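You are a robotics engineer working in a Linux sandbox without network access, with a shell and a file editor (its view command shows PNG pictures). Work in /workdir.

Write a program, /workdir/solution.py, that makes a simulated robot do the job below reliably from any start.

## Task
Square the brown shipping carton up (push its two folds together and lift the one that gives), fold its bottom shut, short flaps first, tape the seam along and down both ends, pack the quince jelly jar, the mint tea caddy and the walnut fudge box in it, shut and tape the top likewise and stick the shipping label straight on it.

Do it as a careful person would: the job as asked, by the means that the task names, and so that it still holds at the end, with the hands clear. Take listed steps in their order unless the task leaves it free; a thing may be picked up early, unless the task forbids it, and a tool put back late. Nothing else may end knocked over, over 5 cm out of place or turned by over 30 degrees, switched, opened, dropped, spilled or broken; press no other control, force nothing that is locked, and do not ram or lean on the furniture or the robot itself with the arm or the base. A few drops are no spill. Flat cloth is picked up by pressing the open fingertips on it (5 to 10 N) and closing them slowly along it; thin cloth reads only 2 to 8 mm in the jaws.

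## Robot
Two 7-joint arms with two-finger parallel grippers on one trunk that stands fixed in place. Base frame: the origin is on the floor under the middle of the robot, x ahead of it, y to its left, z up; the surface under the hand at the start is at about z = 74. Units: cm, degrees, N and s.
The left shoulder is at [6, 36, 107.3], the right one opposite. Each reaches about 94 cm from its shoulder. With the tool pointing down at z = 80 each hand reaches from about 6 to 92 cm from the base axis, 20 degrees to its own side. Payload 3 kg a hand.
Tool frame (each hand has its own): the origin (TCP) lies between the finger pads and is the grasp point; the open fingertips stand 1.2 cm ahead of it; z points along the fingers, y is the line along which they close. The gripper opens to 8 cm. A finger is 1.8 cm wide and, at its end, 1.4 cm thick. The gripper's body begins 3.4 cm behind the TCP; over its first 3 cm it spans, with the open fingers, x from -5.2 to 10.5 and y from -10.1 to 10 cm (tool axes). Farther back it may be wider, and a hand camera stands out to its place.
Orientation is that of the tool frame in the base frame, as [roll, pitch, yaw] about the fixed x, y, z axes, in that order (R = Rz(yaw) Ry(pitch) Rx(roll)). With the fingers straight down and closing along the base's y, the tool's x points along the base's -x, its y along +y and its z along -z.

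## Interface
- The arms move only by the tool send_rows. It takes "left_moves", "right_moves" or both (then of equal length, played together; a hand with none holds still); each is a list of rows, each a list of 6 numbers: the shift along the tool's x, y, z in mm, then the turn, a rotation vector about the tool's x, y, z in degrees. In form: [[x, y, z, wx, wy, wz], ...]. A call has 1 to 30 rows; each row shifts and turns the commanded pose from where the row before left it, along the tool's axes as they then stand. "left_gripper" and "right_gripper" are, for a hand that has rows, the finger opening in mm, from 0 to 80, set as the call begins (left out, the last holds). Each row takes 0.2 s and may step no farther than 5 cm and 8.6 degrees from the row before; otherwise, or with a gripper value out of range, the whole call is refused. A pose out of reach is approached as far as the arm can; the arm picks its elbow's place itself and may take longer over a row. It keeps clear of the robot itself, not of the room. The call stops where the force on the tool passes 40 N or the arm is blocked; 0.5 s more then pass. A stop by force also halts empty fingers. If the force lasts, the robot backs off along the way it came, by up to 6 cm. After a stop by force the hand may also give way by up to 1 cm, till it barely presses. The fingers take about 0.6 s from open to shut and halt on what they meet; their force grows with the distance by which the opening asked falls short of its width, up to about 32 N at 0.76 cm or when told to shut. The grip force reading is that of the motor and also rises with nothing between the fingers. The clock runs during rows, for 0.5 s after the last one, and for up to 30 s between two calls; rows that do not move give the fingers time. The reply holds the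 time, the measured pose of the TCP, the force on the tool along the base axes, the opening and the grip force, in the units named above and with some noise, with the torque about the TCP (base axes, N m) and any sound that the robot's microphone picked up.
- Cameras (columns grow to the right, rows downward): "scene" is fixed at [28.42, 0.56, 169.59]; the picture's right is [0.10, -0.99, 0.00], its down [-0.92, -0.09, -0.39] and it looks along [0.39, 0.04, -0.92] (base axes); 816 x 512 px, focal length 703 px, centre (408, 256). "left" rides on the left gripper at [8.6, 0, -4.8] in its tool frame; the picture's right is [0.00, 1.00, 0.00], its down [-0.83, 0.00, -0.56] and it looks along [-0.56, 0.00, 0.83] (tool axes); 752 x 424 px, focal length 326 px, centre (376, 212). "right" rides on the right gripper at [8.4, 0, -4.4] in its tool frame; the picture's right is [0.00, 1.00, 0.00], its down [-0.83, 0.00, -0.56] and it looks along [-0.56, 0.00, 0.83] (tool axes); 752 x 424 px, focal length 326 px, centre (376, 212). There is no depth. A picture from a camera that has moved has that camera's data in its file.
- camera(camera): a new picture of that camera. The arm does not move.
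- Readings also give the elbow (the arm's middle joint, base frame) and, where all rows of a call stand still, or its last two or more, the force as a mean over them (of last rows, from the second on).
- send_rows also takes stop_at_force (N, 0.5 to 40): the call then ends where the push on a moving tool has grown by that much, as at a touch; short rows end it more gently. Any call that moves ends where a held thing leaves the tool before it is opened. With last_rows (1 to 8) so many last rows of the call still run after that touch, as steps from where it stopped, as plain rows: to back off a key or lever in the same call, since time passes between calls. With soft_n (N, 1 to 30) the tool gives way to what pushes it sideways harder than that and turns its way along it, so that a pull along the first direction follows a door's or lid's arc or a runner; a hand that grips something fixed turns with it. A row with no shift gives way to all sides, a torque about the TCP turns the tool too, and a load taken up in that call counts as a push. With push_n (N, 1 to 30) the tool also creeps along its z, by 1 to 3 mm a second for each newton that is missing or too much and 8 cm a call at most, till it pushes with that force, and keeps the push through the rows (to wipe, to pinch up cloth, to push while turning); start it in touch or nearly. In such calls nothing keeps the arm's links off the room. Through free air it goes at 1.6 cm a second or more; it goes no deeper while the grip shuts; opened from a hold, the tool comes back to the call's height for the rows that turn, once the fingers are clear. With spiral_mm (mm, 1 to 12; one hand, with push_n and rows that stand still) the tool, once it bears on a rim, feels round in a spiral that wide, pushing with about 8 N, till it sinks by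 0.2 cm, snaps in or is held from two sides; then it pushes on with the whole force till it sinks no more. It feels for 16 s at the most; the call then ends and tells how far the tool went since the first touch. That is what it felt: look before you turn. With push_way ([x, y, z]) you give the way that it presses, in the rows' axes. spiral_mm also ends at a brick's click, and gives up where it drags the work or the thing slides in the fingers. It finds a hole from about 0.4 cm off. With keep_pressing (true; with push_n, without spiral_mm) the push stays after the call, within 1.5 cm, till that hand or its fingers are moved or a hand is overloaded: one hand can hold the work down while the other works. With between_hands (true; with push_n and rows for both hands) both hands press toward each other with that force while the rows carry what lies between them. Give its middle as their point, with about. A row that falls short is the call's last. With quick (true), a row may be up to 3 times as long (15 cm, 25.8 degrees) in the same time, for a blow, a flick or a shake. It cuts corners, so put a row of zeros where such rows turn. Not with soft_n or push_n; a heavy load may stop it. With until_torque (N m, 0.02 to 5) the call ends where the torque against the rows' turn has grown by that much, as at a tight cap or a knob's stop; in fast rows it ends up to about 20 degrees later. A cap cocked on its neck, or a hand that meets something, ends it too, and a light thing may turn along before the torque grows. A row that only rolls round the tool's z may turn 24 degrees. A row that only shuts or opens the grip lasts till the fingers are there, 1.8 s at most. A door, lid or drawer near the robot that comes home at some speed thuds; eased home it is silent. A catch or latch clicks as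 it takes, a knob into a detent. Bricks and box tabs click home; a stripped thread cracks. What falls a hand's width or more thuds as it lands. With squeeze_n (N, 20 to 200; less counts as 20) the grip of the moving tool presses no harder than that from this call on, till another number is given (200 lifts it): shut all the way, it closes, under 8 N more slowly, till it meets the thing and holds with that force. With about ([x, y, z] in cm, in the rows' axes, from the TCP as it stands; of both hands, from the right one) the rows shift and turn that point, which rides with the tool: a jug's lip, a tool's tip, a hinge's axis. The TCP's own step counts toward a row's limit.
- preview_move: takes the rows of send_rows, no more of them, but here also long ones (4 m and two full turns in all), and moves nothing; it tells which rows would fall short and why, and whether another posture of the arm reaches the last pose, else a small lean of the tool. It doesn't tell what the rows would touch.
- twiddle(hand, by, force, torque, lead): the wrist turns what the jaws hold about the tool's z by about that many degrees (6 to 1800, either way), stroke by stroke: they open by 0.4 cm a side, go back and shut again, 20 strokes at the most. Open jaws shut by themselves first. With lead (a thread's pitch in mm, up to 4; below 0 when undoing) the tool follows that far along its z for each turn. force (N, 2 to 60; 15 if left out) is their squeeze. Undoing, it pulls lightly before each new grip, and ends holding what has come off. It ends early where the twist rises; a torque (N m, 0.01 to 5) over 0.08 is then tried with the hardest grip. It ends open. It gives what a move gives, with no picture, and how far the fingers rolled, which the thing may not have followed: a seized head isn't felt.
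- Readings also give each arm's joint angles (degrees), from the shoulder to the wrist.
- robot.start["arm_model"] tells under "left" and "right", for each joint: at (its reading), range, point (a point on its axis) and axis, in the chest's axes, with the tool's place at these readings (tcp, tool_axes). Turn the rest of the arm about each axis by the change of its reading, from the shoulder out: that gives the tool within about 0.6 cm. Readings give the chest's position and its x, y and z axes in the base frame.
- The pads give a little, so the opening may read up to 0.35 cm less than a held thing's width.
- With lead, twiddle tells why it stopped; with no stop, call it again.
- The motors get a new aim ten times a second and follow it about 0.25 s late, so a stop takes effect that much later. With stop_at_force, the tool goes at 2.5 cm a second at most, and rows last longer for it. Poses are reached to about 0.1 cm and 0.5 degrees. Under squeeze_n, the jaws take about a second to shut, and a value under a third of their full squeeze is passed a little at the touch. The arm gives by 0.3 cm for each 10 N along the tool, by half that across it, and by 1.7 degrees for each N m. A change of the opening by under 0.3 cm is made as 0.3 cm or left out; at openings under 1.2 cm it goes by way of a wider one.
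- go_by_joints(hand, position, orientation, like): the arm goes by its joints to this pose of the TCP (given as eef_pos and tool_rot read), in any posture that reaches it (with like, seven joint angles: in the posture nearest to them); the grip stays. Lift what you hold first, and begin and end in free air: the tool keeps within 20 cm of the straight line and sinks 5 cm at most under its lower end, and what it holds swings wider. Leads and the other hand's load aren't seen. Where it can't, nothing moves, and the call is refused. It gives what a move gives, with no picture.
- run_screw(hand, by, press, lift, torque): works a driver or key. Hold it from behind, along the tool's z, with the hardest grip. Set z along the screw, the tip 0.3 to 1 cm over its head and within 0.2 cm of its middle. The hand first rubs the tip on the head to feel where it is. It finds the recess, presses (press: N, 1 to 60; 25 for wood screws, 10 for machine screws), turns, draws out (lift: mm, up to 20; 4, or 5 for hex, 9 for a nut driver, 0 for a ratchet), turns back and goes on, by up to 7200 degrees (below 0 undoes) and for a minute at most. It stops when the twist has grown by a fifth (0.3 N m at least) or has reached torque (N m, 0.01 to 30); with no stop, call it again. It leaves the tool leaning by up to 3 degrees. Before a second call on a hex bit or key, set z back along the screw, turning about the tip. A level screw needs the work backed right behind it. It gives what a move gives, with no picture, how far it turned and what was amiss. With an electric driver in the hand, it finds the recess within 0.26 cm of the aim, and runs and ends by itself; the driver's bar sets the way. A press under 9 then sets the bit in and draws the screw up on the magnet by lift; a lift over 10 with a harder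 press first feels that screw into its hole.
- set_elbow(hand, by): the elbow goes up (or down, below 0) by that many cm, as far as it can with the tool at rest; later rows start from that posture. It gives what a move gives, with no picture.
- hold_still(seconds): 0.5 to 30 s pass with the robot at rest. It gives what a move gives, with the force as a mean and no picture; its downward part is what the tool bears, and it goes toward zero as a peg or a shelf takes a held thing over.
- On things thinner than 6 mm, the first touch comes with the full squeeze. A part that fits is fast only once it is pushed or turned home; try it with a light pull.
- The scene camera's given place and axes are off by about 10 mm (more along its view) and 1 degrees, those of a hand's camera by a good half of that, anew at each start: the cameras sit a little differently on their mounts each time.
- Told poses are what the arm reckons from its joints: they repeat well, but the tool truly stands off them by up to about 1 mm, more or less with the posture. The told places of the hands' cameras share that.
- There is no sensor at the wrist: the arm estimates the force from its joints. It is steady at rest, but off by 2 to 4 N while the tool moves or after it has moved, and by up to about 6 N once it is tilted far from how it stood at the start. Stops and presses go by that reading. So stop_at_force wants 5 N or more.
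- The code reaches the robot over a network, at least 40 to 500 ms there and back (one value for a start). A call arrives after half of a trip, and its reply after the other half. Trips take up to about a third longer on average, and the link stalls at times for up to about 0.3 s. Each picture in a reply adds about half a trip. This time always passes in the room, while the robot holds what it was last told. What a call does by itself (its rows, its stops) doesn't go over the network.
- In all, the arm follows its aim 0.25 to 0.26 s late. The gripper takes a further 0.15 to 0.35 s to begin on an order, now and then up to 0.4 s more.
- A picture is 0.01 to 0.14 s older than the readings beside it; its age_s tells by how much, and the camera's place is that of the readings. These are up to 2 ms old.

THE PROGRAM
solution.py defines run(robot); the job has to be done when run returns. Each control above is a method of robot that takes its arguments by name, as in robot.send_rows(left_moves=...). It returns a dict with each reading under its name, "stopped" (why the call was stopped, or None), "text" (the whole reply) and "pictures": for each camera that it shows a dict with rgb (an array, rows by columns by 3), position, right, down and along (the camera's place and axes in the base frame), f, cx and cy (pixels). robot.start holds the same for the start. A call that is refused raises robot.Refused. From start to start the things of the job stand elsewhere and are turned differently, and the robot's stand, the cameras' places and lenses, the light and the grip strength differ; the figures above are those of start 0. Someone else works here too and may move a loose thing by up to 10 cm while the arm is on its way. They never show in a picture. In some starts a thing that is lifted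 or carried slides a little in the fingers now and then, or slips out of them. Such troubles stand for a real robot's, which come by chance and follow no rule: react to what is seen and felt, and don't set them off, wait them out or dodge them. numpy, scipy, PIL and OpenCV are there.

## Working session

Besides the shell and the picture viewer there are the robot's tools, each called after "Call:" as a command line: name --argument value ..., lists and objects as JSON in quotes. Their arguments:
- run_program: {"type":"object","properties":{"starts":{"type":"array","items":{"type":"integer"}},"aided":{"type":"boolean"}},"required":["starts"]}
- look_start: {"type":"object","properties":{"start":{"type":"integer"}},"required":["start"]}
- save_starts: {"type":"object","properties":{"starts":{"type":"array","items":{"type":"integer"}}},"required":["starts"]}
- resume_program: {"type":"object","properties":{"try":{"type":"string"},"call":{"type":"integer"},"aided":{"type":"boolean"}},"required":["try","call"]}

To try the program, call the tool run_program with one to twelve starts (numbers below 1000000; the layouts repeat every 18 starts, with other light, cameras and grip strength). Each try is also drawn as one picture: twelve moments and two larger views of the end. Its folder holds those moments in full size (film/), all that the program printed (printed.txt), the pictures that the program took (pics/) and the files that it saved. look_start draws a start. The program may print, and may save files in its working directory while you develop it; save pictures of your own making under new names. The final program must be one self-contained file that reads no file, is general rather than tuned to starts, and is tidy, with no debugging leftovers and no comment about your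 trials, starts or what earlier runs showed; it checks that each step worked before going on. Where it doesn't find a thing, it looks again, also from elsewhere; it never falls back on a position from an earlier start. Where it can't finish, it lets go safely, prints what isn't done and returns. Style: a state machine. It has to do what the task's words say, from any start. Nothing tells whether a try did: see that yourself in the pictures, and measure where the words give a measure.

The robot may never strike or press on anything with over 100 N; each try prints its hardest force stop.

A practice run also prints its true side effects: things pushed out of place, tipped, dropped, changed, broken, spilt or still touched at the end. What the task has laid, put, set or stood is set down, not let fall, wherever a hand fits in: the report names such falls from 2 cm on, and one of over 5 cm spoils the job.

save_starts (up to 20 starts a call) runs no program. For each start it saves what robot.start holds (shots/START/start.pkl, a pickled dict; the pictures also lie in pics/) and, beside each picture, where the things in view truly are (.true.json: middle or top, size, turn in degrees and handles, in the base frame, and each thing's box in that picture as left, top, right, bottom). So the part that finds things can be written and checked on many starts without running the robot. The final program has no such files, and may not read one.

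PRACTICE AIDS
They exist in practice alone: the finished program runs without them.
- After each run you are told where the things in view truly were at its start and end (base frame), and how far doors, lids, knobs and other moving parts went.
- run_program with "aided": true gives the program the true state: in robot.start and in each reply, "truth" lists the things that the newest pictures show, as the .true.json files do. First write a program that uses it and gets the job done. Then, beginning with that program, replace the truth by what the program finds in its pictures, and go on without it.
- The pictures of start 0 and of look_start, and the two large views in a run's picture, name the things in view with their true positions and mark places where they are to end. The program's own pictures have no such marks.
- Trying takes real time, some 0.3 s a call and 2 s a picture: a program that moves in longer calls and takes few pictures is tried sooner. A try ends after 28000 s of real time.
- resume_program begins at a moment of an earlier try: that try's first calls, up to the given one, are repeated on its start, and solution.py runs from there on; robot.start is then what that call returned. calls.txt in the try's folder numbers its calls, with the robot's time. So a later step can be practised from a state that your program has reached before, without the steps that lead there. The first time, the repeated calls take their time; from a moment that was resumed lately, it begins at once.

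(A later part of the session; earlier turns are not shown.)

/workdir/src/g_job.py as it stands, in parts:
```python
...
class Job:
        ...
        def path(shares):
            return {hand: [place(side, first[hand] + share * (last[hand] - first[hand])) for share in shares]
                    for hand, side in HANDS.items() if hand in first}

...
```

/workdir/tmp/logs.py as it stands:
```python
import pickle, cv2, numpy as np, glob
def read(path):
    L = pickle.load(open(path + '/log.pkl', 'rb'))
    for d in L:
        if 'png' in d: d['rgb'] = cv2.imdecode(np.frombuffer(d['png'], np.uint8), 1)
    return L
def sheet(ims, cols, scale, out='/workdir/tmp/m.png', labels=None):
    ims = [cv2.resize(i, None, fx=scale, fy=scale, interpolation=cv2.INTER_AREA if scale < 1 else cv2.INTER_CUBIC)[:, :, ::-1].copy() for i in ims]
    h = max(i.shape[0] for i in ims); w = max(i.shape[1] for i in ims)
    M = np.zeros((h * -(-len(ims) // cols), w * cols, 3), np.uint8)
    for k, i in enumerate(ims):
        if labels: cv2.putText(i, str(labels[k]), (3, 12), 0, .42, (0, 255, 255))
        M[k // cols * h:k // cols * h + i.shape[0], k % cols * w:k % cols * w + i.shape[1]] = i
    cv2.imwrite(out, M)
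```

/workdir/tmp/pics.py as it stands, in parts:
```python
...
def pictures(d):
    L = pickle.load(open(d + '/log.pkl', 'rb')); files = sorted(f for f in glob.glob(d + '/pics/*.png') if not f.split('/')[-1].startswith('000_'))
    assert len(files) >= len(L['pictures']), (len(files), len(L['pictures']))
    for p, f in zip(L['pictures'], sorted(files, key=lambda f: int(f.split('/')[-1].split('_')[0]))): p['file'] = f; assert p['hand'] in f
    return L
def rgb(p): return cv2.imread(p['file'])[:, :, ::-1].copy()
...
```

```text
truly, at the start (base frame, cm): brown shipping carton middle [69.2, -3.5, 74.2], turned -90.0 degrees; quince jelly jar middle [59.7, 19.7, 78.7], turned -90.0 degrees; brown shipping carton inside top [64.7, -3.5, 81.8], turned -90.0 degrees; mint tea caddy middle [69.2, 19.7, 78.9], turned -90.0 degrees; walnut fudge box middle [78.7, 19.8, 77.2], turned -90.0 degrees; shipping label middle [77.9, -37.9, 82.7], turned -94.0 degrees; brown shipping carton back bottom flap middle [60.3, -18.5, 75.1], turned to 0.0 degrees (shut 90.0, open 0.0); brown shipping carton right bottom flap middle [60.7, -22.0, 74.4], turned to -0.0 degrees (shut 90.0, open 0.0); brown shipping carton back wall middle [69.2, -18.5, 75.1], turned to 178.0 degrees (shut 90.0, open 0.0); brown shipping carton right wall middle [69.2, -22.0, 74.4], turned to 2.0 degrees (shut 90.0, open 0.0); laundry lamp switch middle [69.0, 51.6, 110.1], turned to 12.0 degrees (shut -12.0, open 12.0); brown shipping carton front bottom flap middle [60.3, -3.5, 74.2], turned to 0.0 degrees (shut 90.0, open 0.0); brown shipping carton left bottom flap middle [60.7, 0.0, 74.8], turned to 0.0 degrees (shut 90.0, open 0.0); brown shipping carton back top flap middle [78.1, -18.5, 75.1],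 turned to 0.0 degrees (shut 90.0, open 0.0); mailing board middle [70.5, -44.6, 74.6], turned -94.0 degrees; red tape gun middle [68.7, -49.7, 78.1], turned -4.0 degrees
truly, at the end (base frame, cm): brown shipping carton middle [63.3, -18.4, 79.2], turned 174.0 degrees; shipping label middle [63.8, -14.5, 84.5], turned -96.0 degrees; laundry lamp switch middle [69.0, 51.6, 110.1], turned to 12.0 degrees (shut -12.0, open 12.0); brown shipping carton front top flap middle [63.7, -14.6, 84.3], turned to 90.3 degrees (shut 90.0, open 0.0); brown shipping carton right top flap middle [56.6, -9.9, 83.9], turned to 90.0 degrees (shut 90.0, open 0.0); brown shipping carton back top flap middle [64.1, -6.8, 84.3], turned to 90.3 degrees (shut 90.0, open 0.0); brown shipping carton left top flap middle [71.2, -11.5, 83.9], turned to 90.0 degrees (shut 90.0, open 0.0); brown shipping carton right wall middle [52.8, -9.6, 79.2], turned to 88.5 degrees (shut 90.0, open 0.0); red tape gun middle [68.2, -50.0, 78.1], turned -4.0 degrees; mailing board middle [70.7, -44.6, 74.6], turned -94.0 degrees; gift board middle [69.2, 19.7, 74.6], turned -90.0 degrees
truly, parts that move: brown shipping carton back bottom flap turns from 90 (shut) to 0 (open) degrees: 0 at the start, -1.3 to 90.4 on the way, 90 at the end; brown shipping carton right bottom flap turns from 90 (shut) to 0 (open) degrees: -0 at the start, -0 to 152 on the way, 89.7 at the end; brown shipping carton back wall turns from 90 (shut) to 0 (open) degrees: 178 at the start, 45 to 178 on the way, 91.5 at the end; brown shipping carton right wall turns from 90 (shut) to 0 (open) degrees: 2 at the start, 2 to 135 on the way, 88.5 at the end; laundry lamp switch turns from -12 (shut) to 12 (open) degrees: 12 at the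 start, 12 to 12 on the way, 12 at the end; brown shipping carton front bottom flap turns from 90 (shut) to 0 (open) degrees: 0 at the start, -2 to 90.3 on the way, 90 at the end; brown shipping carton left bottom flap turns from 90 (shut) to 0 (open) degrees: 0 at the start, -0.3 to 150.3 on the way, 89.7 at the end; brown shipping carton back top flap turns from 90 (shut) to 0 (open) degrees: 0 at the start, -119.9 to 90.3 on the way, 90.3 at the end
! pick_gift #223 the fingers missed the caddy
label 0.2,-3.9 0.2
The carton is packed, taped and labelled.

start 69: the program ran to its end; ended at 1030 s after 398 calls; force stops 0; side effects: none; picture: runs/080_start69/film.png
truly, at the start (base frame, cm): brown shipping carton middle [74.2, 1.5, 74.2], turned -90.0 degrees; quince jelly jar middle [61.5, 26.1, 78.7], turned -104.0 degrees; brown shipping carton inside top [69.7, 1.5, 81.8], turned -90.0 degrees; mint tea caddy middle [70.7, 23.8, 78.9], turned -104.0 degrees; walnut fudge box middle [79.9, 21.5, 77.2], turned -104.0 degrees; shipping label middle [83.8, -33.9, 82.7], turned -95.0 degrees; brown shipping carton back bottom flap middle [65.3, -13.5, 75.1], turned to 0.0 degrees (shut 90.0, open 0.0); brown shipping carton right bottom flap middle [65.7, -17.0, 74.4], turned to -0.0 degrees (shut 90.0, open 0.0); brown shipping carton back wall middle [74.2, -13.5, 75.1], turned to 178.0 degrees (shut 90.0, open 0.0); brown shipping carton left bottom flap middle [65.7, 5.0, 74.8], turned to 0.0 degrees (shut 90.0, open 0.0); gift board middle [70.7, 23.8, 74.6], turned -104.0 degrees; brown shipping carton front bottom flap middle [65.3, 1.5, 74.2], turned to 0.0 degrees (shut 90.0, open 0.0); brown shipping carton back top flap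 middle [83.1, -13.5, 75.1], turned to 0.0 degrees (shut 90.0, open 0.0); mailing board middle [76.2, -40.4, 74.6], turned -95.0 degrees; brown shipping carton left wall middle [74.2, 5.0, 74.8], turned to 2.0 degrees (shut 90.0, open 0.0); label feeder middle [86.4, -34.2, 78.9], turned -95.0 degrees
truly, at the end (base frame, cm): brown shipping carton middle [66.9, -13.0, 79.2], turned 160.0 degrees; shipping label middle [68.3, -9.3, 84.5], turned -110.0 degrees; brown shipping carton front top flap middle [68.2, -9.4, 84.3], turned to 90.3 degrees (shut 90.0, open 0.0); brown shipping carton right top flap middle [62.5, -3.1, 83.9], turned to 90.0 degrees (shut 90.0, open 0.0); gift board middle [70.7, 23.8, 74.6], turned -104.0 degrees; red tape gun middle [73.6, -45.9, 78.1], turned -6.0 degrees
truly, parts that move: brown shipping carton back bottom flap turns from 90 (shut) to 0 (open) degrees: 0 at the start, -1.4 to 90.4 on the way, 90 at the end; brown shipping carton right bottom flap turns from 90 (shut) to 0 (open) degrees: -0 at the start, -0 to 155 on the way, 89.7 at the end; brown shipping carton back wall turns from 90 (shut) to 0 (open) degrees: 178 at the start, 45 to 178 on the way, 91.4 at the end; brown shipping carton left bottom flap turns from 90 (shut) to 0 (open) degrees: 0 at the start, -1.5 to 150.1 on the way, 89.7 at the end; brown shipping carton front bottom flap turns from 90 (shut) to 0 (open) degrees: 0 at the start, -1.9 to 90.3 on the way, 90 at the end; brown shipping carton back top flap turns from 90 (shut) to 0 (open) degrees: 0 at the start, -121.8 to 90.3 on the way, 90.3 at the end; brown shipping carton left wall turns from 90 (shut) to 0 (open) degrees: 2 at the start, 2 to 135 on the way, 88.6 at the end; brown shipping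 carton right wall turns from 90 (shut) to 0 (open) degrees: 2 at the start, 2 to 135 on the way, 88.6 at the end
? jar pick_gift #204 None sh0.97 col-1.00
label 0.1,-3.8 0.2
The carton is packed, taped and labelled.

start 70: the program ran to its end; ended at 994 s after 377 calls; force stops 0; side effects: none; picture: runs/080_start70/film.png
truly, at the start (base frame, cm): brown shipping carton middle [74.2, 6.5, 74.2], turned -90.0 degrees; quince jelly jar middle [64.3, 33.1, 78.7], turned -107.0 degrees; brown shipping carton inside top [69.7, 6.5, 81.8], turned -90.0 degrees; mint tea caddy middle [73.4, 30.2, 78.9], turned -107.0 degrees; walnut fudge box middle [82.4, 27.3, 77.2], turned -107.0 degrees; shipping label middle [84.0, -28.6, 82.7], turned -91.0 degrees; brown shipping carton back bottom flap middle [65.3, -8.5, 75.1], turned to 0.0 degrees (shut 90.0, open 0.0); brown shipping carton back wall middle [74.2, -8.5, 75.1], turned to 178.0 degrees (shut 90.0, open 0.0); brown shipping carton back top flap middle [83.1, -8.5, 75.1], turned to 0.0 degrees (shut 90.0, open 0.0); brown shipping carton front bottom flap middle [65.3, 6.5, 74.2], turned to 0.0 degrees (shut 90.0, open 0.0); label feeder middle [86.6, -28.7, 78.9], turned -91.0 degrees; brown shipping carton left bottom flap middle [65.7, 10.0, 74.8], turned to 0.0 degrees (shut 90.0, open 0.0); brown shipping carton left wall middle [74.2, 10.0, 74.8], turned to 2.0 degrees (shut 90.0, open 0.0); mailing board middle [76.9, -35.7, 74.6], turned -91.0 degrees; brown shipping carton front top flap middle [83.1, 6.5, 74.2], turned to 0.0 degrees (shut 90.0, open 0.0); red tape gun middle [75.3, -40.9, 78.1], turned -1.0 degrees
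truly, at the end (base frame, cm): brown shipping carton middle [66.9, -8.0, 79.2], turned 160.0 degrees; shipping label middle [68.3, -4.3, 84.5], turned -110.0 degrees; red tape gun middle [74.5, -41.4, 78.1], turned -1.0 degrees; gift board middle [73.4, 30.2, 74.6], turned -107.0 degrees; brown shipping carton front top flap middle [68.2, -4.4, 84.3], turned to 90.3 degrees (shut 90.0, open 0.0); brown shipping carton right top flap middle [62.5, 1.9, 83.9], turned to 89.9 degrees (shut 90.0, open 0.0)
truly, parts that move: brown shipping carton back bottom flap turns from 90 (shut) to 0 (open) degrees: 0 at the start, -1.2 to 90.3 on the way, 90 at the end; brown shipping carton back wall turns from 90 (shut) to 0 (open) degrees: 178 at the start, 45 to 178 on the way, 91.5 at the end; brown shipping carton back top flap turns from 90 (shut) to 0 (open) degrees: 0 at the start, -122.2 to 90.3 on the way, 90.3 at the end; brown shipping carton front bottom flap turns from 90 (shut) to 0 (open) degrees: 0 at the start, -2.2 to 90.3 on the way, 90 at the end; brown shipping carton left bottom flap turns from 90 (shut) to 0 (open) degrees: 0 at the start, -1 to 148 on the way, 89.7 at the end; brown shipping carton left wall turns from 90 (shut) to 0 (open) degrees: 2 at the start, 2 to 135 on the way, 88.5 at the end; brown shipping carton front top flap turns from 90 (shut) to 0 (open) degrees: 0 at the start, -119.2 to 90.3 on the way, 90.3 at the end; brown shipping carton right bottom flap turns from 90 (shut) to 0 (open) degrees: -0 at the start, -0 to 153.4 on the way, 89.7 at the end
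label 0.2,-3.7 -0.0
The carton is packed, taped and labelled.

start 71: the program ran to its end; ended at 600 s after 294 calls; force stops 0; side effects: none; picture: runs/080_start71/film.png
truly, at the start (base frame, cm): quince jelly jar middle [80.4, 35.1, 78.7], turned 79.0 degrees; brown shipping carton inside top [69.7, 16.5, 81.8], turned -90.0 degrees; mint tea caddy middle [71.1, 37.0, 78.9], turned 79.0 degrees; walnut fudge box middle [61.8, 38.8, 77.2], turned 79.0 degrees; shipping label middle [81.3, -18.5, 82.7], turned -92.0 degrees; brown shipping carton right bottom flap middle [65.7, -2.0, 74.4], turned to -0.0 degrees (shut 90.0, open 0.0); brown shipping carton back bottom flap middle [65.3, 1.5, 75.1], turned to 0.0 degrees (shut 90.0, open 0.0); brown shipping carton back wall middle [74.2, 1.5, 75.1], turned to 178.0 degrees (shut 90.0, open 0.0); mailing board middle [74.0, -25.4, 74.6], turned -92.0 degrees; red tape gun middle [72.3, -30.5, 78.1], turned -2.0 degrees; brown shipping carton front bottom flap middle [65.3, 16.5, 74.2], turned to 0.0 degrees (shut 90.0, open 0.0); label feeder middle [83.9, -18.6, 78.9], turned -92.0 degrees; brown shipping carton left bottom flap middle [65.7, 20.0, 74.8], turned to 0.0 degrees (shut 90.0, open 0.0); brown shipping carton back top flap middle [83.1, 1.5, 75.1], turned to 0.0 degrees (shut 90.0, open 0.0)
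truly, at the end (base frame, cm): brown shipping carton middle [71.7, 16.8, 86.6], turned 160.0 degrees; quince jelly jar middle [80.4, 35.1, 78.7], turned 79.0 degrees; brown shipping carton inside top [69.1, 9.6, 91.1], turned 160.0 degrees; mint tea caddy middle [71.1, 37.0, 78.9], turned 79.0 degrees; walnut fudge box middle [61.8, 38.8, 77.2], turned 79.0 degrees; shipping label middle [81.3, -18.5, 82.7], turned -92.0 degrees; brown shipping carton right bottom flap middle [61.8, 12.0, 91.1], turned to 92.7 degrees (shut 90.0, open 0.0); brown shipping carton front bottom flap middle [70.6, 13.9, 94.0], turned to 53.1 degrees (shut 90.0, open 0.0); brown shipping carton right wall middle [58.3, 13.4, 86.6], turned to 87.4 degrees (shut 90.0, open 0.0); brown shipping carton back bottom flap middle [66.9, 5.4, 94.1], turned to 51.5 degrees (shut 90.0, open 0.0); brown shipping carton right top flap middle [58.3, 13.5, 78.2], turned to 0.1 degrees (shut 90.0, open 0.0); brown shipping carton left bottom flap middle [75.8, 7.3, 91.3], turned to 89.9 degrees (shut 90.0, open 0.0); red tape gun middle [72.3, -30.5, 78.1], turned -2.0 degrees; gift board middle [71.1, 37.0, 74.6], turned 79.0 degrees; brown shipping carton back wall middle [65.9, 2.5, 86.6], turned to 92.6 degrees (shut 90.0, open 0.0); brown shipping carton front top flap middle [71.7, 16.7, 77.8], turned to 1.1 degrees (shut 90.0, open 0.0)
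truly, parts that move: brown shipping carton right bottom flap turns from 90 (shut) to 0 (open) degrees: -0 at the start, -0 to 153.1 on the way, 92.7 at the end; brown shipping carton back bottom flap turns from 90 (shut) to 0 (open) degrees: 0 at the start, -1.4 to 87.9 on the way, 51.5 at the end; brown shipping carton back wall turns from 90 (shut) to 0 (open) degrees: 178 at the start, 45 to 178 on the way, 92.6 at the end; brown shipping carton front bottom flap turns from 90 (shut) to 0 (open) degrees: 0 at the start, -2 to 90.3 on the way, 53.1 at the end; brown shipping carton left bottom flap turns from 90 (shut) to 0 (open) degrees: 0 at the start, -1.5 to 148.4 on the way, 89.9 at the end; brown shipping carton back top flap turns from 90 (shut) to 0 (open) degrees: 0 at the start, 0 to 0.9 on the way, 0.4 at the end; brown shipping carton left wall turns from 90 (shut) to 0 (open) degrees: 2 at the start, 2 to 135 on the way, 87.4 at the end; brown shipping carton right wall turns from 90 (shut) to 0 (open) degrees: 2 at the start, 2 to 135 on the way, 87.4 at the end
8 None sh0.93 col-0.25
? gun take_gun #130 None sh0.93 col-0.18
? gun take_gun #134 None sh0.94 col-0.35
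? gun take_gun #136 None sh0.95 col-0.24
? gun take_gun #140 None sh0.95 col-0.39
? gun take_gun #142 None sh0.95 col-0.23
? gun take_gun #144 None sh0.95 col-0.22
? gun take_gun #148 None sh0.96 col-0.39
? gun take_gun #150 None sh0.95 col-0.25
? gun take_gun #152 None sh0.95 col-0.16
! take_gun #154 the gun is not where it can be seen
? gun take_gun #163 None sh0.94 col-0.42
? gun take_gun #165 None sh0.95 col-0.21
? gun take_gun #167 None sh0.95 col-0.19
? gun take_gun #171 None sh0.93 col-0.39
? gun take_gun #173 None sh0.94 col-0.20
? gun take_gun #177 None sh0.93 col-0.32
? gun take_gun #179 None sh0.94 col-0.22
? gun take_gun #183 None sh0.92 col-0.39
? gun take_gun #185 None sh0.95 col-0.24
? gun take_gun #187 None sh0.94 col-0.19
! take_gun #189 the gun is not where it can be seen
? gun take_gun #198 None sh0.97 col-0.35
? gun take_gun #200 None sh0.96 col-0.26
? gun take_gun #202 None sh0.95 col-0.19
? gun take_gun #206 None sh0.96 col-0.33
? gun take_gun #208 None sh0.95 col-0.24
? gun take_gun #212 None sh0.93 col-0.34
? gun take_gun #214 None sh0.93 col-0.30
? gun take_gun #216 None sh0.94 col-0.26
? gun take_gun #218 None sh0.94 col-0.21
! take_gun #218 the gun is not where it can be seen
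? gun take_gun #227 None sh0.93 col-0.34
? gun take_gun #229 None sh0.94 col-0.23
? gun take_gun #231 None sh0.94 col-0.19
? gun take_gun #235 None sh0.95 col-0.42
? gun take_gun #237 None sh0.95 col-0.28
? gun take_gun #239 None sh0.94 col-0.23
? gun take_gun #241 None sh0.94 col-0.15
! take_gun #241 the gun is not where it can be seen
? gun take_gun #250 None sh0.92 col-0.39
? gun take_gun #252 None sh0.94 col-0.28
? gun take_gun #254 None sh0.94 col-0.21
? gun take_gun #258 None sh0.96 col-0.40
? gun take_gun #260 None sh0.95 col-0.25
? gun take_gun #262 None sh0.95 col-0.18
? gun take_gun #266 None sh0.96 col-0.44
? gun take_gun #268 None sh0.95 col-0.31
? gun take_gun #270 None sh0.94 col-0.24
? gun take_gun #272 None sh0.95 col-0.19
! take_gun #272 the gun is not where it can be seen
? gun take_gun #281 None sh0.92 col-0.38
? gun take_gun #283 None sh0.93 col-0.30
? gun take_gun #285 None sh0.94 col-0.22
? gun take_gun #287 None sh0.93 col-0.17
! take_gun #287 the gun is not where it can be seen
Not done: taping the bottom, packing the gifts, shutting the top, taping the top, sticking the label on. Last trouble: the gun is not where it can be seen.

start 72: the program ran to its end; ended at 1051 s after 385 calls; force stops 0; side effects: none; picture: runs/080_start72/film.png
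truly, at the start (base frame, cm): brown shipping carton middle [64.2, 11.5, 74.2], turned -90.0 degrees; quince jelly jar middle [81.8, 33.3, 78.7], turned 83.0 degrees; brown shipping carton inside top [59.7, 11.5, 81.8], turned -90.0 degrees; mint tea caddy middle [72.4, 34.5, 78.9], turned 83.0 degrees; walnut fudge box middle [62.9, 35.7, 77.2], turned 83.0 degrees; shipping label middle [70.7, -21.8, 82.7], turned -86.0 degrees; brown shipping carton back bottom flap middle [55.3, -3.5, 75.1], turned to 0.0 degrees (shut 90.0, open 0.0); brown shipping carton back wall middle [64.2, -3.5, 75.1], turned to 178.0 degrees (shut 90.0, open 0.0); brown shipping carton front bottom flap middle [55.3, 11.5, 74.2], turned to 0.0 degrees (shut 90.0, open 0.0); brown shipping carton left bottom flap middle [55.7, 15.0, 74.8], turned to 0.0 degrees (shut 90.0, open 0.0); laundry lamp switch middle [64.0, 66.6, 110.1], turned to 12.0 degrees (shut -12.0, open 12.0); brown shipping carton back top flap middle [73.1, -3.5, 75.1], turned to 0.0 degrees (shut 90.0, open 0.0); brown shipping carton left wall middle [64.2, 15.0, 74.8], turned to 2.0 degrees (shut 90.0, open 0.0); label feeder middle [73.3, -21.6, 78.9], turned -86.0 degrees; mailing board middle [64.3, -29.5, 74.6], turned -86.0 degrees; brown shipping carton front top flap middle [73.1, 11.5, 74.2], turned to 0.0 degrees (shut 90.0, open 0.0)
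truly, at the end (base frame, cm): brown shipping carton middle [60.0, -3.5, 79.2], turned -179.0 degrees; shipping label middle [59.9, 0.4, 84.5], turned -89.0 degrees; laundry lamp switch middle [64.0, 66.6, 110.1], turned to 12.0 degrees (shut -12.0, open 12.0); red tape gun middle [62.7, -35.0, 78.1], turned 4.0 degrees; brown shipping carton back top flap middle [59.6, 8.1, 84.3], turned to 90.3 degrees (shut 90.0, open 0.0); mailing board middle [64.4, -29.5, 74.6], turned -86.0 degrees; brown shipping carton back wall middle [59.5, 11.9, 79.2], turned to 91.4 degrees (shut 90.0, open 0.0); brown shipping carton right top flap middle [52.4, 4.2, 83.9], turned to 90.0 degrees (shut 90.0, open 0.0); label feeder middle [73.4, -21.6, 78.9], turned -86.0 degrees; gift board middle [72.4, 34.5, 74.6], turned 83.0 degrees; brown shipping carton left top flap middle [67.2, 4.2, 83.9], turned to 90.0 degrees (shut 90.0, open 0.0); brown shipping carton front top flap middle [60.0, 0.4, 84.3], turned to 90.3 degrees (shut 90.0, open 0.0)
truly, parts that move: brown shipping carton back bottom flap turns from 90 (shut) to 0 (open) degrees: 0 at the start, -1.2 to 90.3 on the way, 90 at the end; brown shipping carton back wall turns from 90 (shut) to 0 (open) degrees: 178 at the start, 45 to 178 on the way, 91.4 at the end; brown shipping carton front bottom flap turns from 90 (shut) to 0 (open) degrees: 0 at the start, -2 to 90.4 on the way, 90 at the end; brown shipping carton left bottom flap turns from 90 (shut) to 0 (open) degrees: 0 at the start, -1.5 to 154.3 on the way, 90.5 at the end; laundry lamp switch turns from -12 (shut) to 12 (open) degrees: 12 at the start, 12 to 12 on the way, 12 at the end; brown shipping carton back top flap turns from 90 (shut) to 0 (open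) degrees: 0 at the start, -120 to 90.3 on the way, 90.3 at the end; brown shipping carton left wall turns from 90 (shut) to 0 (open) degrees: 2 at the start, 2 to 135 on the way, 88.6 at the end; brown shipping carton front top flap turns from 90 (shut) to 0 (open) degrees: 0 at the start, -121.6 to 90.3 on the way, 90.3 at the end
label 0.0,-3.9 0.2
The carton is packed, taped and labelled.

start 73: the program ran to its end; ended at 1134 s after 400 calls; force stops 0; side effects: none; picture: runs/080_start73/film.png
truly, at the start (base frame, cm): brown shipping carton middle [69.2, 1.5, 74.2], turned -90.0 degrees; quince jelly jar middle [58.8, 23.1, 78.7], turned -93.0 degrees; brown shipping carton inside top [64.7, 1.5, 81.8], turned -90.0 degrees; mint tea caddy middle [68.3, 22.7, 78.9], turned -93.0 degrees; walnut fudge box middle [77.8, 22.2, 77.2], turned -93.0 degrees; shipping label middle [79.1, -33.8, 82.7], turned -95.0 degrees; brown shipping carton back bottom flap middle [60.3, -13.5, 75.1], turned to 0.0 degrees (shut 90.0, open 0.0); gift board middle [68.3, 22.7, 74.6], turned -93.0 degrees; brown shipping carton back wall middle [69.2, -13.5, 75.1], turned to 178.0 degrees (shut 90.0, open 0.0); brown shipping carton front bottom flap middle [60.3, 1.5, 74.2], turned to 0.0 degrees (shut 90.0, open 0.0); brown shipping carton left bottom flap middle [60.7, 5.0, 74.8], turned to 0.0 degrees (shut 90.0, open 0.0); brown shipping carton back top flap middle [78.1, -13.5, 75.1], turned to 0.0 degrees (shut 90.0, open 0.0); brown shipping carton left wall middle [69.2, 5.0, 74.8], turned to 2.0 degrees (shut 90.0, open 0.0); mailing board middle [71.5, -40.3, 74.6], turned -95.0 degrees; label feeder middle [81.7, -34.0, 78.9], turned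 -95.0 degrees; red tape gun middle [69.6, -45.3, 78.1], turned -5.0 degrees
truly, at the end (base frame, cm): brown shipping carton middle [63.6, -13.5, 79.2], turned 173.0 degrees; shipping label middle [64.4, -9.3, 84.5], turned -97.0 degrees; brown shipping carton front top flap middle [64.1, -9.7, 84.3], turned to 90.3 degrees (shut 90.0, open 0.0); brown shipping carton right top flap middle [57.1, -4.8, 83.9], turned to 89.9 degrees (shut 90.0, open 0.0); red tape gun middle [69.8, -45.4, 78.1], turned -6.0 degrees; gift board middle [68.3, 22.7, 74.6], turned -93.0 degrees; mailing board middle [71.5, -40.3, 74.6], turned -95.0 degrees; brown shipping carton left top flap middle [71.7, -6.8, 83.9], turned to 90.0 degrees (shut 90.0, open 0.0); brown shipping carton back top flap middle [64.7, -2.0, 84.3], turned to 90.3 degrees (shut 90.0, open 0.0); brown shipping carton right wall middle [53.3, -4.4, 79.2], turned to 88.6 degrees (shut 90.0, open 0.0)
truly, parts that move: brown shipping carton back bottom flap turns from 90 (shut) to 0 (open) degrees: 0 at the start, -1.4 to 90.3 on the way, 90 at the end; brown shipping carton back wall turns from 90 (shut) to 0 (open) degrees: 178 at the start, 45 to 178 on the way, 91.4 at the end; brown shipping carton front bottom flap turns from 90 (shut) to 0 (open) degrees: 0 at the start, -2 to 90.4 on the way, 90 at the end; brown shipping carton left bottom flap turns from 90 (shut) to 0 (open) degrees: 0 at the start, -1.5 to 154.4 on the way, 89.9 at the end; brown shipping carton back top flap turns from 90 (shut) to 0 (open) degrees: 0 at the start, -118.8 to 90.3 on the way, 90.3 at the end; brown shipping carton left wall turns from 90 (shut) to 0 (open) degrees: 2 at the start, 2 to 135 on the way, 88.6 at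 the end; brown shipping carton right bottom flap turns from 90 (shut) to 0 (open) degrees: -0 at the start, -0 to 147.5 on the way, 89.7 at the end; brown shipping carton right wall turns from 90 (shut) to 0 (open) degrees: 2 at the start, 2 to 135 on the way, 88.6 at the end
sag None #101
sag -2.6 #106
sag None #314
label 0.4,-3.7 0.7
The carton is packed, taped and labelled.

start 74: the program ran to its end; ended at 1035 s after 393 calls; force stops 0; side effects: none; picture: runs/080_start74/film.png
truly, at the start (base frame, cm): brown shipping carton middle [69.2, 1.5, 74.2], turned -90.0 degrees; quince jelly jar middle [80.8, 21.1, 78.7], turned 69.0 degrees; brown shipping carton inside top [64.7, 1.5, 81.8], turned -90.0 degrees; mint tea caddy middle [71.9, 24.6, 78.9], turned 69.0 degrees; walnut fudge box middle [63.1, 28.0, 77.2], turned 69.0 degrees; shipping label middle [79.1, -34.9, 82.7], turned -98.0 degrees; gift board middle [71.9, 24.6, 74.6], turned 69.0 degrees; brown shipping carton back bottom flap middle [60.3, -13.5, 75.1], turned to 0.0 degrees (shut 90.0, open 0.0); brown shipping carton back wall middle [69.2, -13.5, 75.1], turned to 178.0 degrees (shut 90.0, open 0.0); brown shipping carton left bottom flap middle [60.7, 5.0, 74.8], turned to 0.0 degrees (shut 90.0, open 0.0); brown shipping carton front bottom flap middle [60.3, 1.5, 74.2], turned to 0.0 degrees (shut 90.0, open 0.0); brown shipping carton back top flap middle [78.1, -13.5, 75.1], turned to 0.0 degrees (shut 90.0, open 0.0); brown shipping carton left wall middle [69.2, 5.0, 74.8], turned to 2.0 degrees (shut 90.0, open 0.0); label feeder middle [81.7, -35.3, 78.9], turned -98.0 degrees
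truly, at the end (base frame, cm): brown shipping carton middle [63.4, -13.5, 79.2], turned 174.0 degrees; shipping label middle [63.9, -9.6, 84.5], turned -96.0 degrees; brown shipping carton front top flap middle [63.8, -9.7, 84.3], turned to 90.3 degrees (shut 90.0, open 0.0); brown shipping carton right top flap middle [56.7, -4.9, 83.9], turned to 90.0 degrees (shut 90.0, open 0.0); red tape gun middle [69.1, -46.1, 78.1], turned -7.0 degrees; mailing board middle [71.4, -41.0, 74.6], turned -98.0 degrees; gift board middle [71.9, 24.6, 74.6], turned 69.0 degrees; brown shipping carton left top flap middle [71.3, -6.6, 83.9], turned to 90.4 degrees (shut 90.0, open 0.0); brown shipping carton back top flap middle [64.2, -1.9, 84.3], turned to 90.3 degrees (shut 90.0, open 0.0); brown shipping carton right wall middle [52.9, -4.6, 79.2], turned to 88.6 degrees (shut 90.0, open 0.0)
truly, parts that move: brown shipping carton back bottom flap turns from 90 (shut) to 0 (open) degrees: 0 at the start, -0.8 to 90.4 on the way, 90 at the end; brown shipping carton back wall turns from 90 (shut) to 0 (open) degrees: 178 at the start, 45 to 178 on the way, 91.4 at the end; brown shipping carton left bottom flap turns from 90 (shut) to 0 (open) degrees: 0 at the start, -1.3 to 150.7 on the way, 89.7 at the end; brown shipping carton front bottom flap turns from 90 (shut) to 0 (open) degrees: 0 at the start, -2 to 90.4 on the way, 90 at the end; brown shipping carton back top flap turns from 90 (shut) to 0 (open) degrees: 0 at the start, -120.5 to 90.3 on the way, 90.3 at the end; brown shipping carton left wall turns from 90 (shut) to 0 (open) degrees: 2 at the start, 2 to 135 on the way, 88.6 at the end; brown shipping carton right bottom flap turns from 90 (shut) to 0 (open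) degrees: -0 at the start, -0 to 154.1 on the way, 89.7 at the end; brown shipping carton right wall turns from 90 (shut) to 0 (open) degrees: 2 at the start, 2 to 135 on the way, 88.6 at the end
sag None #101
sag -2.9 #106
label 0.2,-3.9 0.2
The carton is packed, taped and labelled.

start 75: the program ran to its end; ended at 1015 s after 388 calls; force stops 0; side effects: none; picture: runs/080_start75/film.png
truly, at the start (base frame, cm): brown shipping carton middle [64.2, 6.5, 74.2], turned -90.0 degrees; quince jelly jar middle [54.6, 26.0, 78.7], turned -83.0 degrees; brown shipping carton inside top [59.7, 6.5, 81.8], turned -90.0 degrees; mint tea caddy middle [64.0, 27.2, 78.9], turned -83.0 degrees; walnut fudge box middle [73.5, 28.5, 77.2], turned -83.0 degrees; shipping label middle [73.0, -29.9, 82.7], turned -100.0 degrees; label feeder middle [75.5, -30.3, 78.9], turned -100.0 degrees; brown shipping carton back wall middle [64.2, -8.5, 75.1], turned to 178.0 degrees (shut 90.0, open 0.0); brown shipping carton back bottom flap middle [55.3, -8.5, 75.1], turned to 0.0 degrees (shut 90.0, open 0.0); red tape gun middle [62.6, -40.6, 78.1], turned -10.0 degrees; mailing board middle [64.9, -35.8, 74.6], turned -100.0 degrees; brown shipping carton back top flap middle [73.1, -8.5, 75.1], turned to 0.0 degrees (shut 90.0, open 0.0); gift board middle [64.0, 27.2, 74.6], turned -83.0 degrees; brown shipping carton left bottom flap middle [55.7, 10.0, 74.8], turned to 0.0 degrees (shut 90.0, open 0.0); brown shipping carton front bottom flap middle [55.3, 6.5, 74.2], turned to 0.0 degrees (shut 90.0, open 0.0); brown shipping carton left wall middle [64.2, 10.0, 74.8], turned to 2.0 degrees (shut 90.0, open 0.0)
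truly, at the end (base frame, cm): brown shipping carton middle [59.7, -8.4, 79.2], turned 179.0 degrees; shipping label middle [59.8, -4.6, 84.5], turned -90.0 degrees; red tape gun middle [62.0, -40.7, 78.1], turned -9.0 degrees; mailing board middle [65.0, -35.8, 74.6], turned -100.0 degrees; gift board middle [64.0, 27.2, 74.6], turned -83.0 degrees; label feeder middle [75.7, -30.3, 78.9], turned -100.0 degrees; brown shipping carton front top flap middle [59.7, -4.6, 84.3], turned to 90.3 degrees (shut 90.0, open 0.0); brown shipping carton back top flap middle [59.7, 3.1, 84.3], turned to 90.3 degrees (shut 90.0, open 0.0); brown shipping carton back wall middle [59.8, 7.0, 79.2], turned to 90.4 degrees (shut 90.0, open 0.0); brown shipping carton right top flap middle [52.4, -0.6, 83.9], turned to 90.0 degrees (shut 90.0, open 0.0)
truly, parts that move: brown shipping carton back wall turns from 90 (shut) to 0 (open) degrees: 178 at the start, 45 to 178 on the way, 90.4 at the end; brown shipping carton back bottom flap turns from 90 (shut) to 0 (open) degrees: 0 at the start, -1.5 to 90.4 on the way, 90 at the end; brown shipping carton back top flap turns from 90 (shut) to 0 (open) degrees: 0 at the start, -119.4 to 90.3 on the way, 90.3 at the end; brown shipping carton left bottom flap turns from 90 (shut) to 0 (open) degrees: 0 at the start, -1.5 to 152.2 on the way, 89.7 at the end; brown shipping carton front bottom flap turns from 90 (shut) to 0 (open) degrees: 0 at the start, -2 to 90.4 on the way, 90 at the end; brown shipping carton left wall turns from 90 (shut) to 0 (open) degrees: 2 at the start, 2 to 135 on the way, 89.6 at the end; brown shipping carton right bottom flap turns from 90 (shut) to 0 (open) degrees: -0 at the start, -0 to 151.7 on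 the way, 89.8 at the end; brown shipping carton right wall turns from 90 (shut) to 0 (open) degrees: 2 at the start, 2 to 135 on the way, 89.6 at the end
label 0.2,-3.8 0.2
The carton is packed, taped and labelled.

start 76: the program ran to its end; ended at 1189 s after 412 calls; force stops 1, the hardest at 40 N; side effects: none; picture: runs/080_start76/film.png
truly, at the start (base frame, cm): brown shipping carton middle [64.2, 11.5, 74.2], turned -90.0 degrees; quince jelly jar middle [54.5, 29.8, 78.7], turned -80.0 degrees; brown shipping carton inside top [59.7, 11.5, 81.8], turned -90.0 degrees; mint tea caddy middle [63.9, 31.3, 78.9], turned -80.0 degrees; walnut fudge box middle [73.2, 32.9, 77.2], turned -80.0 degrees; shipping label middle [73.3, -22.8, 82.7], turned -86.0 degrees; brown shipping carton back bottom flap middle [55.3, -3.5, 75.1], turned to 0.0 degrees (shut 90.0, open 0.0); brown shipping carton back wall middle [64.2, -3.5, 75.1], turned to 178.0 degrees (shut 90.0, open 0.0); gift board middle [63.9, 31.3, 74.6], turned -80.0 degrees; brown shipping carton left bottom flap middle [55.7, 15.0, 74.8], turned to 0.0 degrees (shut 90.0, open 0.0); brown shipping carton back top flap middle [73.1, -3.5, 75.1], turned to 0.0 degrees (shut 90.0, open 0.0); label feeder middle [75.9, -22.6, 78.9], turned -86.0 degrees; brown shipping carton front bottom flap middle [55.3, 11.5, 74.2], turned to 0.0 degrees (shut 90.0, open 0.0); brown shipping carton left wall middle [64.2, 15.0, 74.8], turned to 2.0 degrees (shut 90.0, open 0.0); mailing board middle [66.9, -30.5, 74.6], turned -86.0 degrees; red tape gun middle [65.8, -35.7, 78.1], turned 4.0 degrees
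truly, at the end (base frame, cm): brown shipping carton middle [59.7, -3.1, 79.2], turned -180.0 degrees; shipping label middle [59.6, 0.7, 84.5], turned -90.0 degrees; red tape gun middle [65.1, -35.9, 78.1], turned 5.0 degrees; brown shipping carton back top flap middle [59.4, 8.4, 84.3], turned to 90.3 degrees (shut 90.0, open 0.0); gift board middle [63.9, 31.3, 74.6], turned -80.0 degrees; brown shipping carton back wall middle [59.3, 12.2, 79.2], turned to 91.5 degrees (shut 90.0, open 0.0); brown shipping carton right top flap middle [52.2, 4.6, 83.9], turned to 90.0 degrees (shut 90.0, open 0.0); mailing board middle [66.9, -30.4, 74.6], turned -86.0 degrees; label feeder middle [76.0, -22.6, 78.9], turned -86.0 degrees; brown shipping carton left top flap middle [66.9, 4.5, 83.9], turned to 90.5 degrees (shut 90.0, open 0.0); brown shipping carton front top flap middle [59.7, 0.7, 84.3], turned to 90.3 degrees (shut 90.0, open 0.0); brown shipping carton right wall middle [48.4, 4.6, 79.2], turned to 88.5 degrees (shut 90.0, open 0.0)
truly, parts that move: brown shipping carton back bottom flap turns from 90 (shut) to 0 (open) degrees: 0 at the start, -1.5 to 90.4 on the way, 90 at the end; brown shipping carton back wall turns from 90 (shut) to 0 (open) degrees: 178 at the start, 45 to 178 on the way, 91.5 at the end; brown shipping carton left bottom flap turns from 90 (shut) to 0 (open) degrees: 0 at the start, -1.5 to 155.4 on the way, 91.2 at the end; brown shipping carton back top flap turns from 90 (shut) to 0 (open) degrees: 0 at the start, -122.1 to 90.3 on the way, 90.3 at the end; brown shipping carton front bottom flap turns from 90 (shut) to 0 (open) degrees: 0 at the start, -2.1 to 90.4 on the way, 90 at the end; brown shipping carton left wall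 turns from 90 (shut) to 0 (open) degrees: 2 at the start, 2 to 135 on the way, 88.5 at the end; brown shipping carton right bottom flap turns from 90 (shut) to 0 (open) degrees: -0 at the start, -0 to 152.4 on the way, 89.7 at the end; brown shipping carton right wall turns from 90 (shut) to 0 (open) degrees: 2 at the start, 2 to 135 on the way, 88.5 at the end
! square #31 stopped in row 8 (right hand): the force on the tool passed its limit at 40 N (the reading
! pick_gift #213 stopped in row 4 (left hand): the held thing left the tool; the commanded pose is now the 
label 0.0,-3.9 0.3
The carton is packed, taped and labelled.
```

```bash
cd /workdir && export OMP_NUM_THREADS=1 && cat tmp/pics.py tmp/vis.py | head -120; cat dev/shadow.py | head -80; grep -n "gun\|jar" runs/080_start71/trace.txt | head -12 | cut -c1-200; grep -n "> jar" runs/080_start69/trace.txt | cut -c1-200
```

```text
"""pics.py RUNGLOB STATE_REGEX [cols scale hand]: sheet of the program's pictures"""
import sys, glob, re, pickle; sys.path.insert(0, '/workdir/tmp')
from logs import *
def pictures(d):
    L = pickle.load(open(d + '/log.pkl', 'rb')); files = sorted(f for f in glob.glob(d + '/pics/*.png') if not f.split('/')[-1].startswith('000_'))
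    assert len(files) >= len(L['pictures']), (len(files), len(L['pictures']))
    for p, f in zip(L['pictures'], sorted(files, key=lambda f: int(f.split('/')[-1].split('_')[0]))): p['file'] = f; assert p['hand'] in f
    return L
def rgb(p): return cv2.imread(p['file'])[:, :, ::-1].copy()
if __name__ == '__main__':
    ims, labels = [], []
    for d in sorted(glob.glob(f'/workdir/runs/{sys.argv[1]}')):
        for i, p in enumerate(pictures(d)['pictures']):
            if re.search(sys.argv[2], p['state']) and (len(sys.argv) < 6 or p['hand'][0] == sys.argv[5]): ims.append(rgb(p)); labels.append(f"{d.split('/')[-1]} {i} {p['state']}")
    sheet(ims, int(sys.argv[3]), float(sys.argv[4]), labels=labels); print(len(ims))
import sys, time; sys.path.insert(0,'/workdir/tmp')
from logs import *
import glob
for f in sorted(glob.glob('/workdir/src/[a-c]*.py')): exec(open(f).read())
MM=pickle.load(open('/workdir/tmp/mounts.pkl','rb'))
def ortho(v,F,rx,ry,k,step=1):
    A,B=np.meshgrid(np.arange(*rx,1/k),np.arange(*ry,1/k))
    uv=v.project(apply(F,np.dstack([A,B,0*A]))).astype(np.float32)
    im=cv2.remap(v.rgb,uv[...,0],uv[...,1],cv2.INTER_CUBIC)
    im=np.uint8(255*(im/255)**.75)
    for x in range(math.ceil(rx[0]),math.ceil(rx[1])):
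        for y in range(math.ceil(ry[0]),math.ceil(ry[1])):
            if x%step==0 and y%step==0: cv2.circle(im,(int((x-rx[0])*k),int((y-ry[0])*k)),1 if x%5 or y%5 else 2,(0,255,255) if x or y else (255,0,255),-1)
    return im


# ---- dev: real vision, logged beside the truth if there is any
_fc, _ft, _it = find_carton, find_thing, is_taped
LAST, _bo = [0], borne_out
def borne_out(m, views):
    s = _bo(m, views); LAST[0] = s, merit(m, views, 2)[1][0]
    return s
def logged(kind, views, guess, out, text):
    LOG['finds'].append(dict(kind=kind, views=[v.index for v in views], guess=plain(guess), out=plain(out), state=STATE[0])); note('   >', kind, text)
    return out
def find_carton(views, guess, *a):
    t0 = time.time(); c = _fc(views, guess, *a); M = merged(views); text = show(c) + (' sh%.2f' % borne_out(c, views) if c else '') + ' t%.0f' % (time.time() - t0)
    t = M and true_carton(M, c or guess)
    if t:
        text += '  TRUE ' + show(t)
        if c is None or np.linalg.norm(c.place - t.place) > .4 or abs(wrap(c.yaw - t.yaw)) > 1.5 or abs(c.flaps[0] - t.flaps[0])[1::2].max() > 8: print('? carton', STATE[0], '#%d' % NCALL[0], text)
        inside = [f"{n} {fmt(local(t.T, M[TN[n]]['centre']))} t{M[TN[n]].get('tilt')}" for n in GIFTS if TN[n] in M and np.linalg.norm(M[TN[n]]['centre'][:2] - t.place) < 14]
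        if inside and STATE[0] == 'fold_long_flaps': note('   > gifts', *inside)
    elif c is None: print('? carton None', STATE[0], '#%d' % NCALL[0])
    return logged('carton', views, guess, c, text)
def find_thing(name, views, guess, *a, **k):
    T = _ft(name, views, guess, *a, **k); U = true_thing(name, merged(views))
    text = ('None' if T is None else '%s y%.1f' % (fmt(T[:3, 3]), yaw_of(T))) + ' sh%.2f col%.2f' % LAST[0]
    if U is not None: text += '  TRUE %s y%.1f t%s' % (fmt(U[:2, 3]), yaw_of(U), merged(views)[TN[name]].get('tilt'))
    if T is None or U is not None and np.linalg.norm(T[:2, 3] - U[:2, 3]) > .5: print('?', name, STATE[0], '#%d' % NCALL[0], text)
    if STATE[0] == 'check_label' and T is not None: c = JOB[0].carton; print('label', fmt(local(c.T, T[:3, 3])[:2]), '%.1f' % wrap(yaw_of(T) - c.yaw, 180))
    return logged(name, views, guess, T, text)
def is_taped(views, carton):
    r = _it(views, carton)
    if not r: print('? tape')
    return logged('tape', views, carton, r, r)
_tape, _fs = Job.tape, find_sag
def find_sag(view, tool):
    s = _fs(view, tool); r = true_roller(merged([view]), tool); note('   > sag', s, r is not None and fmt(r))
    if s is None or abs(s) > 2.5: print('sag', s and round(s, 1), '#%d' % NCALL[0])
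    return s
def roller_note(job):
    if job.arms.robot.start.get('truth'):
        v = job.snap('right'); r = true_roller(merged([v]), v.tool); note('   > roller', r is not None and fmt(r), 'sag %.1f' % job.sag)
        if r is None or abs(r - ROLLER - (17 * sin(job.sag) + .2) * Z).max() > .65: print('? roller', '#%d' % NCALL[0], r)
def tape(self):
    roller_note(self); r = _tape(self); roller_note(self)
    return r
Job.tape = tape
7:   > jar 80.8,35.4,74.0 y0.0 sh0.97 col0.60
10:   > gun 72.4,-30.6,74.0 y-2.1 sh0.88 col0.20
97:== take_gun 0 after call 92
98: #93 265s take_gun:1255  L 52.0,34.0,113.0 F2,1,-1 w7.96/0 q2,-18,0,129,0,69,2 e36 
100:   > gun None sh0.93 col-0.29
102:   > gun None sh0.96 col-0.19
104:   > gun 72.4,-30.6,74.0 y-2.2 sh0.94 col-0.13
106:   > gun None sh0.92 col-0.33
108:   > gun 72.4,-30.6,74.0 y-2.1 sh0.95 col-0.12
110:   > gun None sh0.93 col-0.35
112:   > gun None sh0.94 col-0.20
114:   > gun 72.4,-30.6,74.0 y-2.2 sh0.94 col-0.15
7:   > jar 61.4,26.1,74.0 y0.0 sh0.94 col0.70
215:   > jar None sh0.97 col-1.00
217:   > jar 61.4,26.2,74.0 y0.0 sh0.82 col0.96
219:   > jar 61.5,26.2,74.0 y0.0 sh0.81 col0.96
235:   > jar 70.4,-2.5,73.3 y-19.8 sh0.92 col0.97
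```

```bash
cd /workdir && export OMP_NUM_THREADS=1 && cat > tmp/c1.py <<'E'
import sys; sys.path.insert(0,'/workdir/tmp')
from vis import *
from pics import pictures, rgb
exec(open('/workdir/src/d_finding.py').read())
ims=[];labels=[]
for d,kind,st,idx in (('080_start71','gun','take_gun',(0,1)),('080_start69','jar','pick_gift',(0,1))):
    L=pictures('/workdir/runs/'+d)
    fs=[f for f in L['finds'] if f['kind']==kind and f['state']==st]
    for i in idx:
        p=L['pictures'][fs[i]['views'][-1]]; ims.append(rgb(p)); labels.append(d)
sheet(ims,2,1,labels=labels)
E
python3 tmp/c1.py
```

```text
(no output)
```

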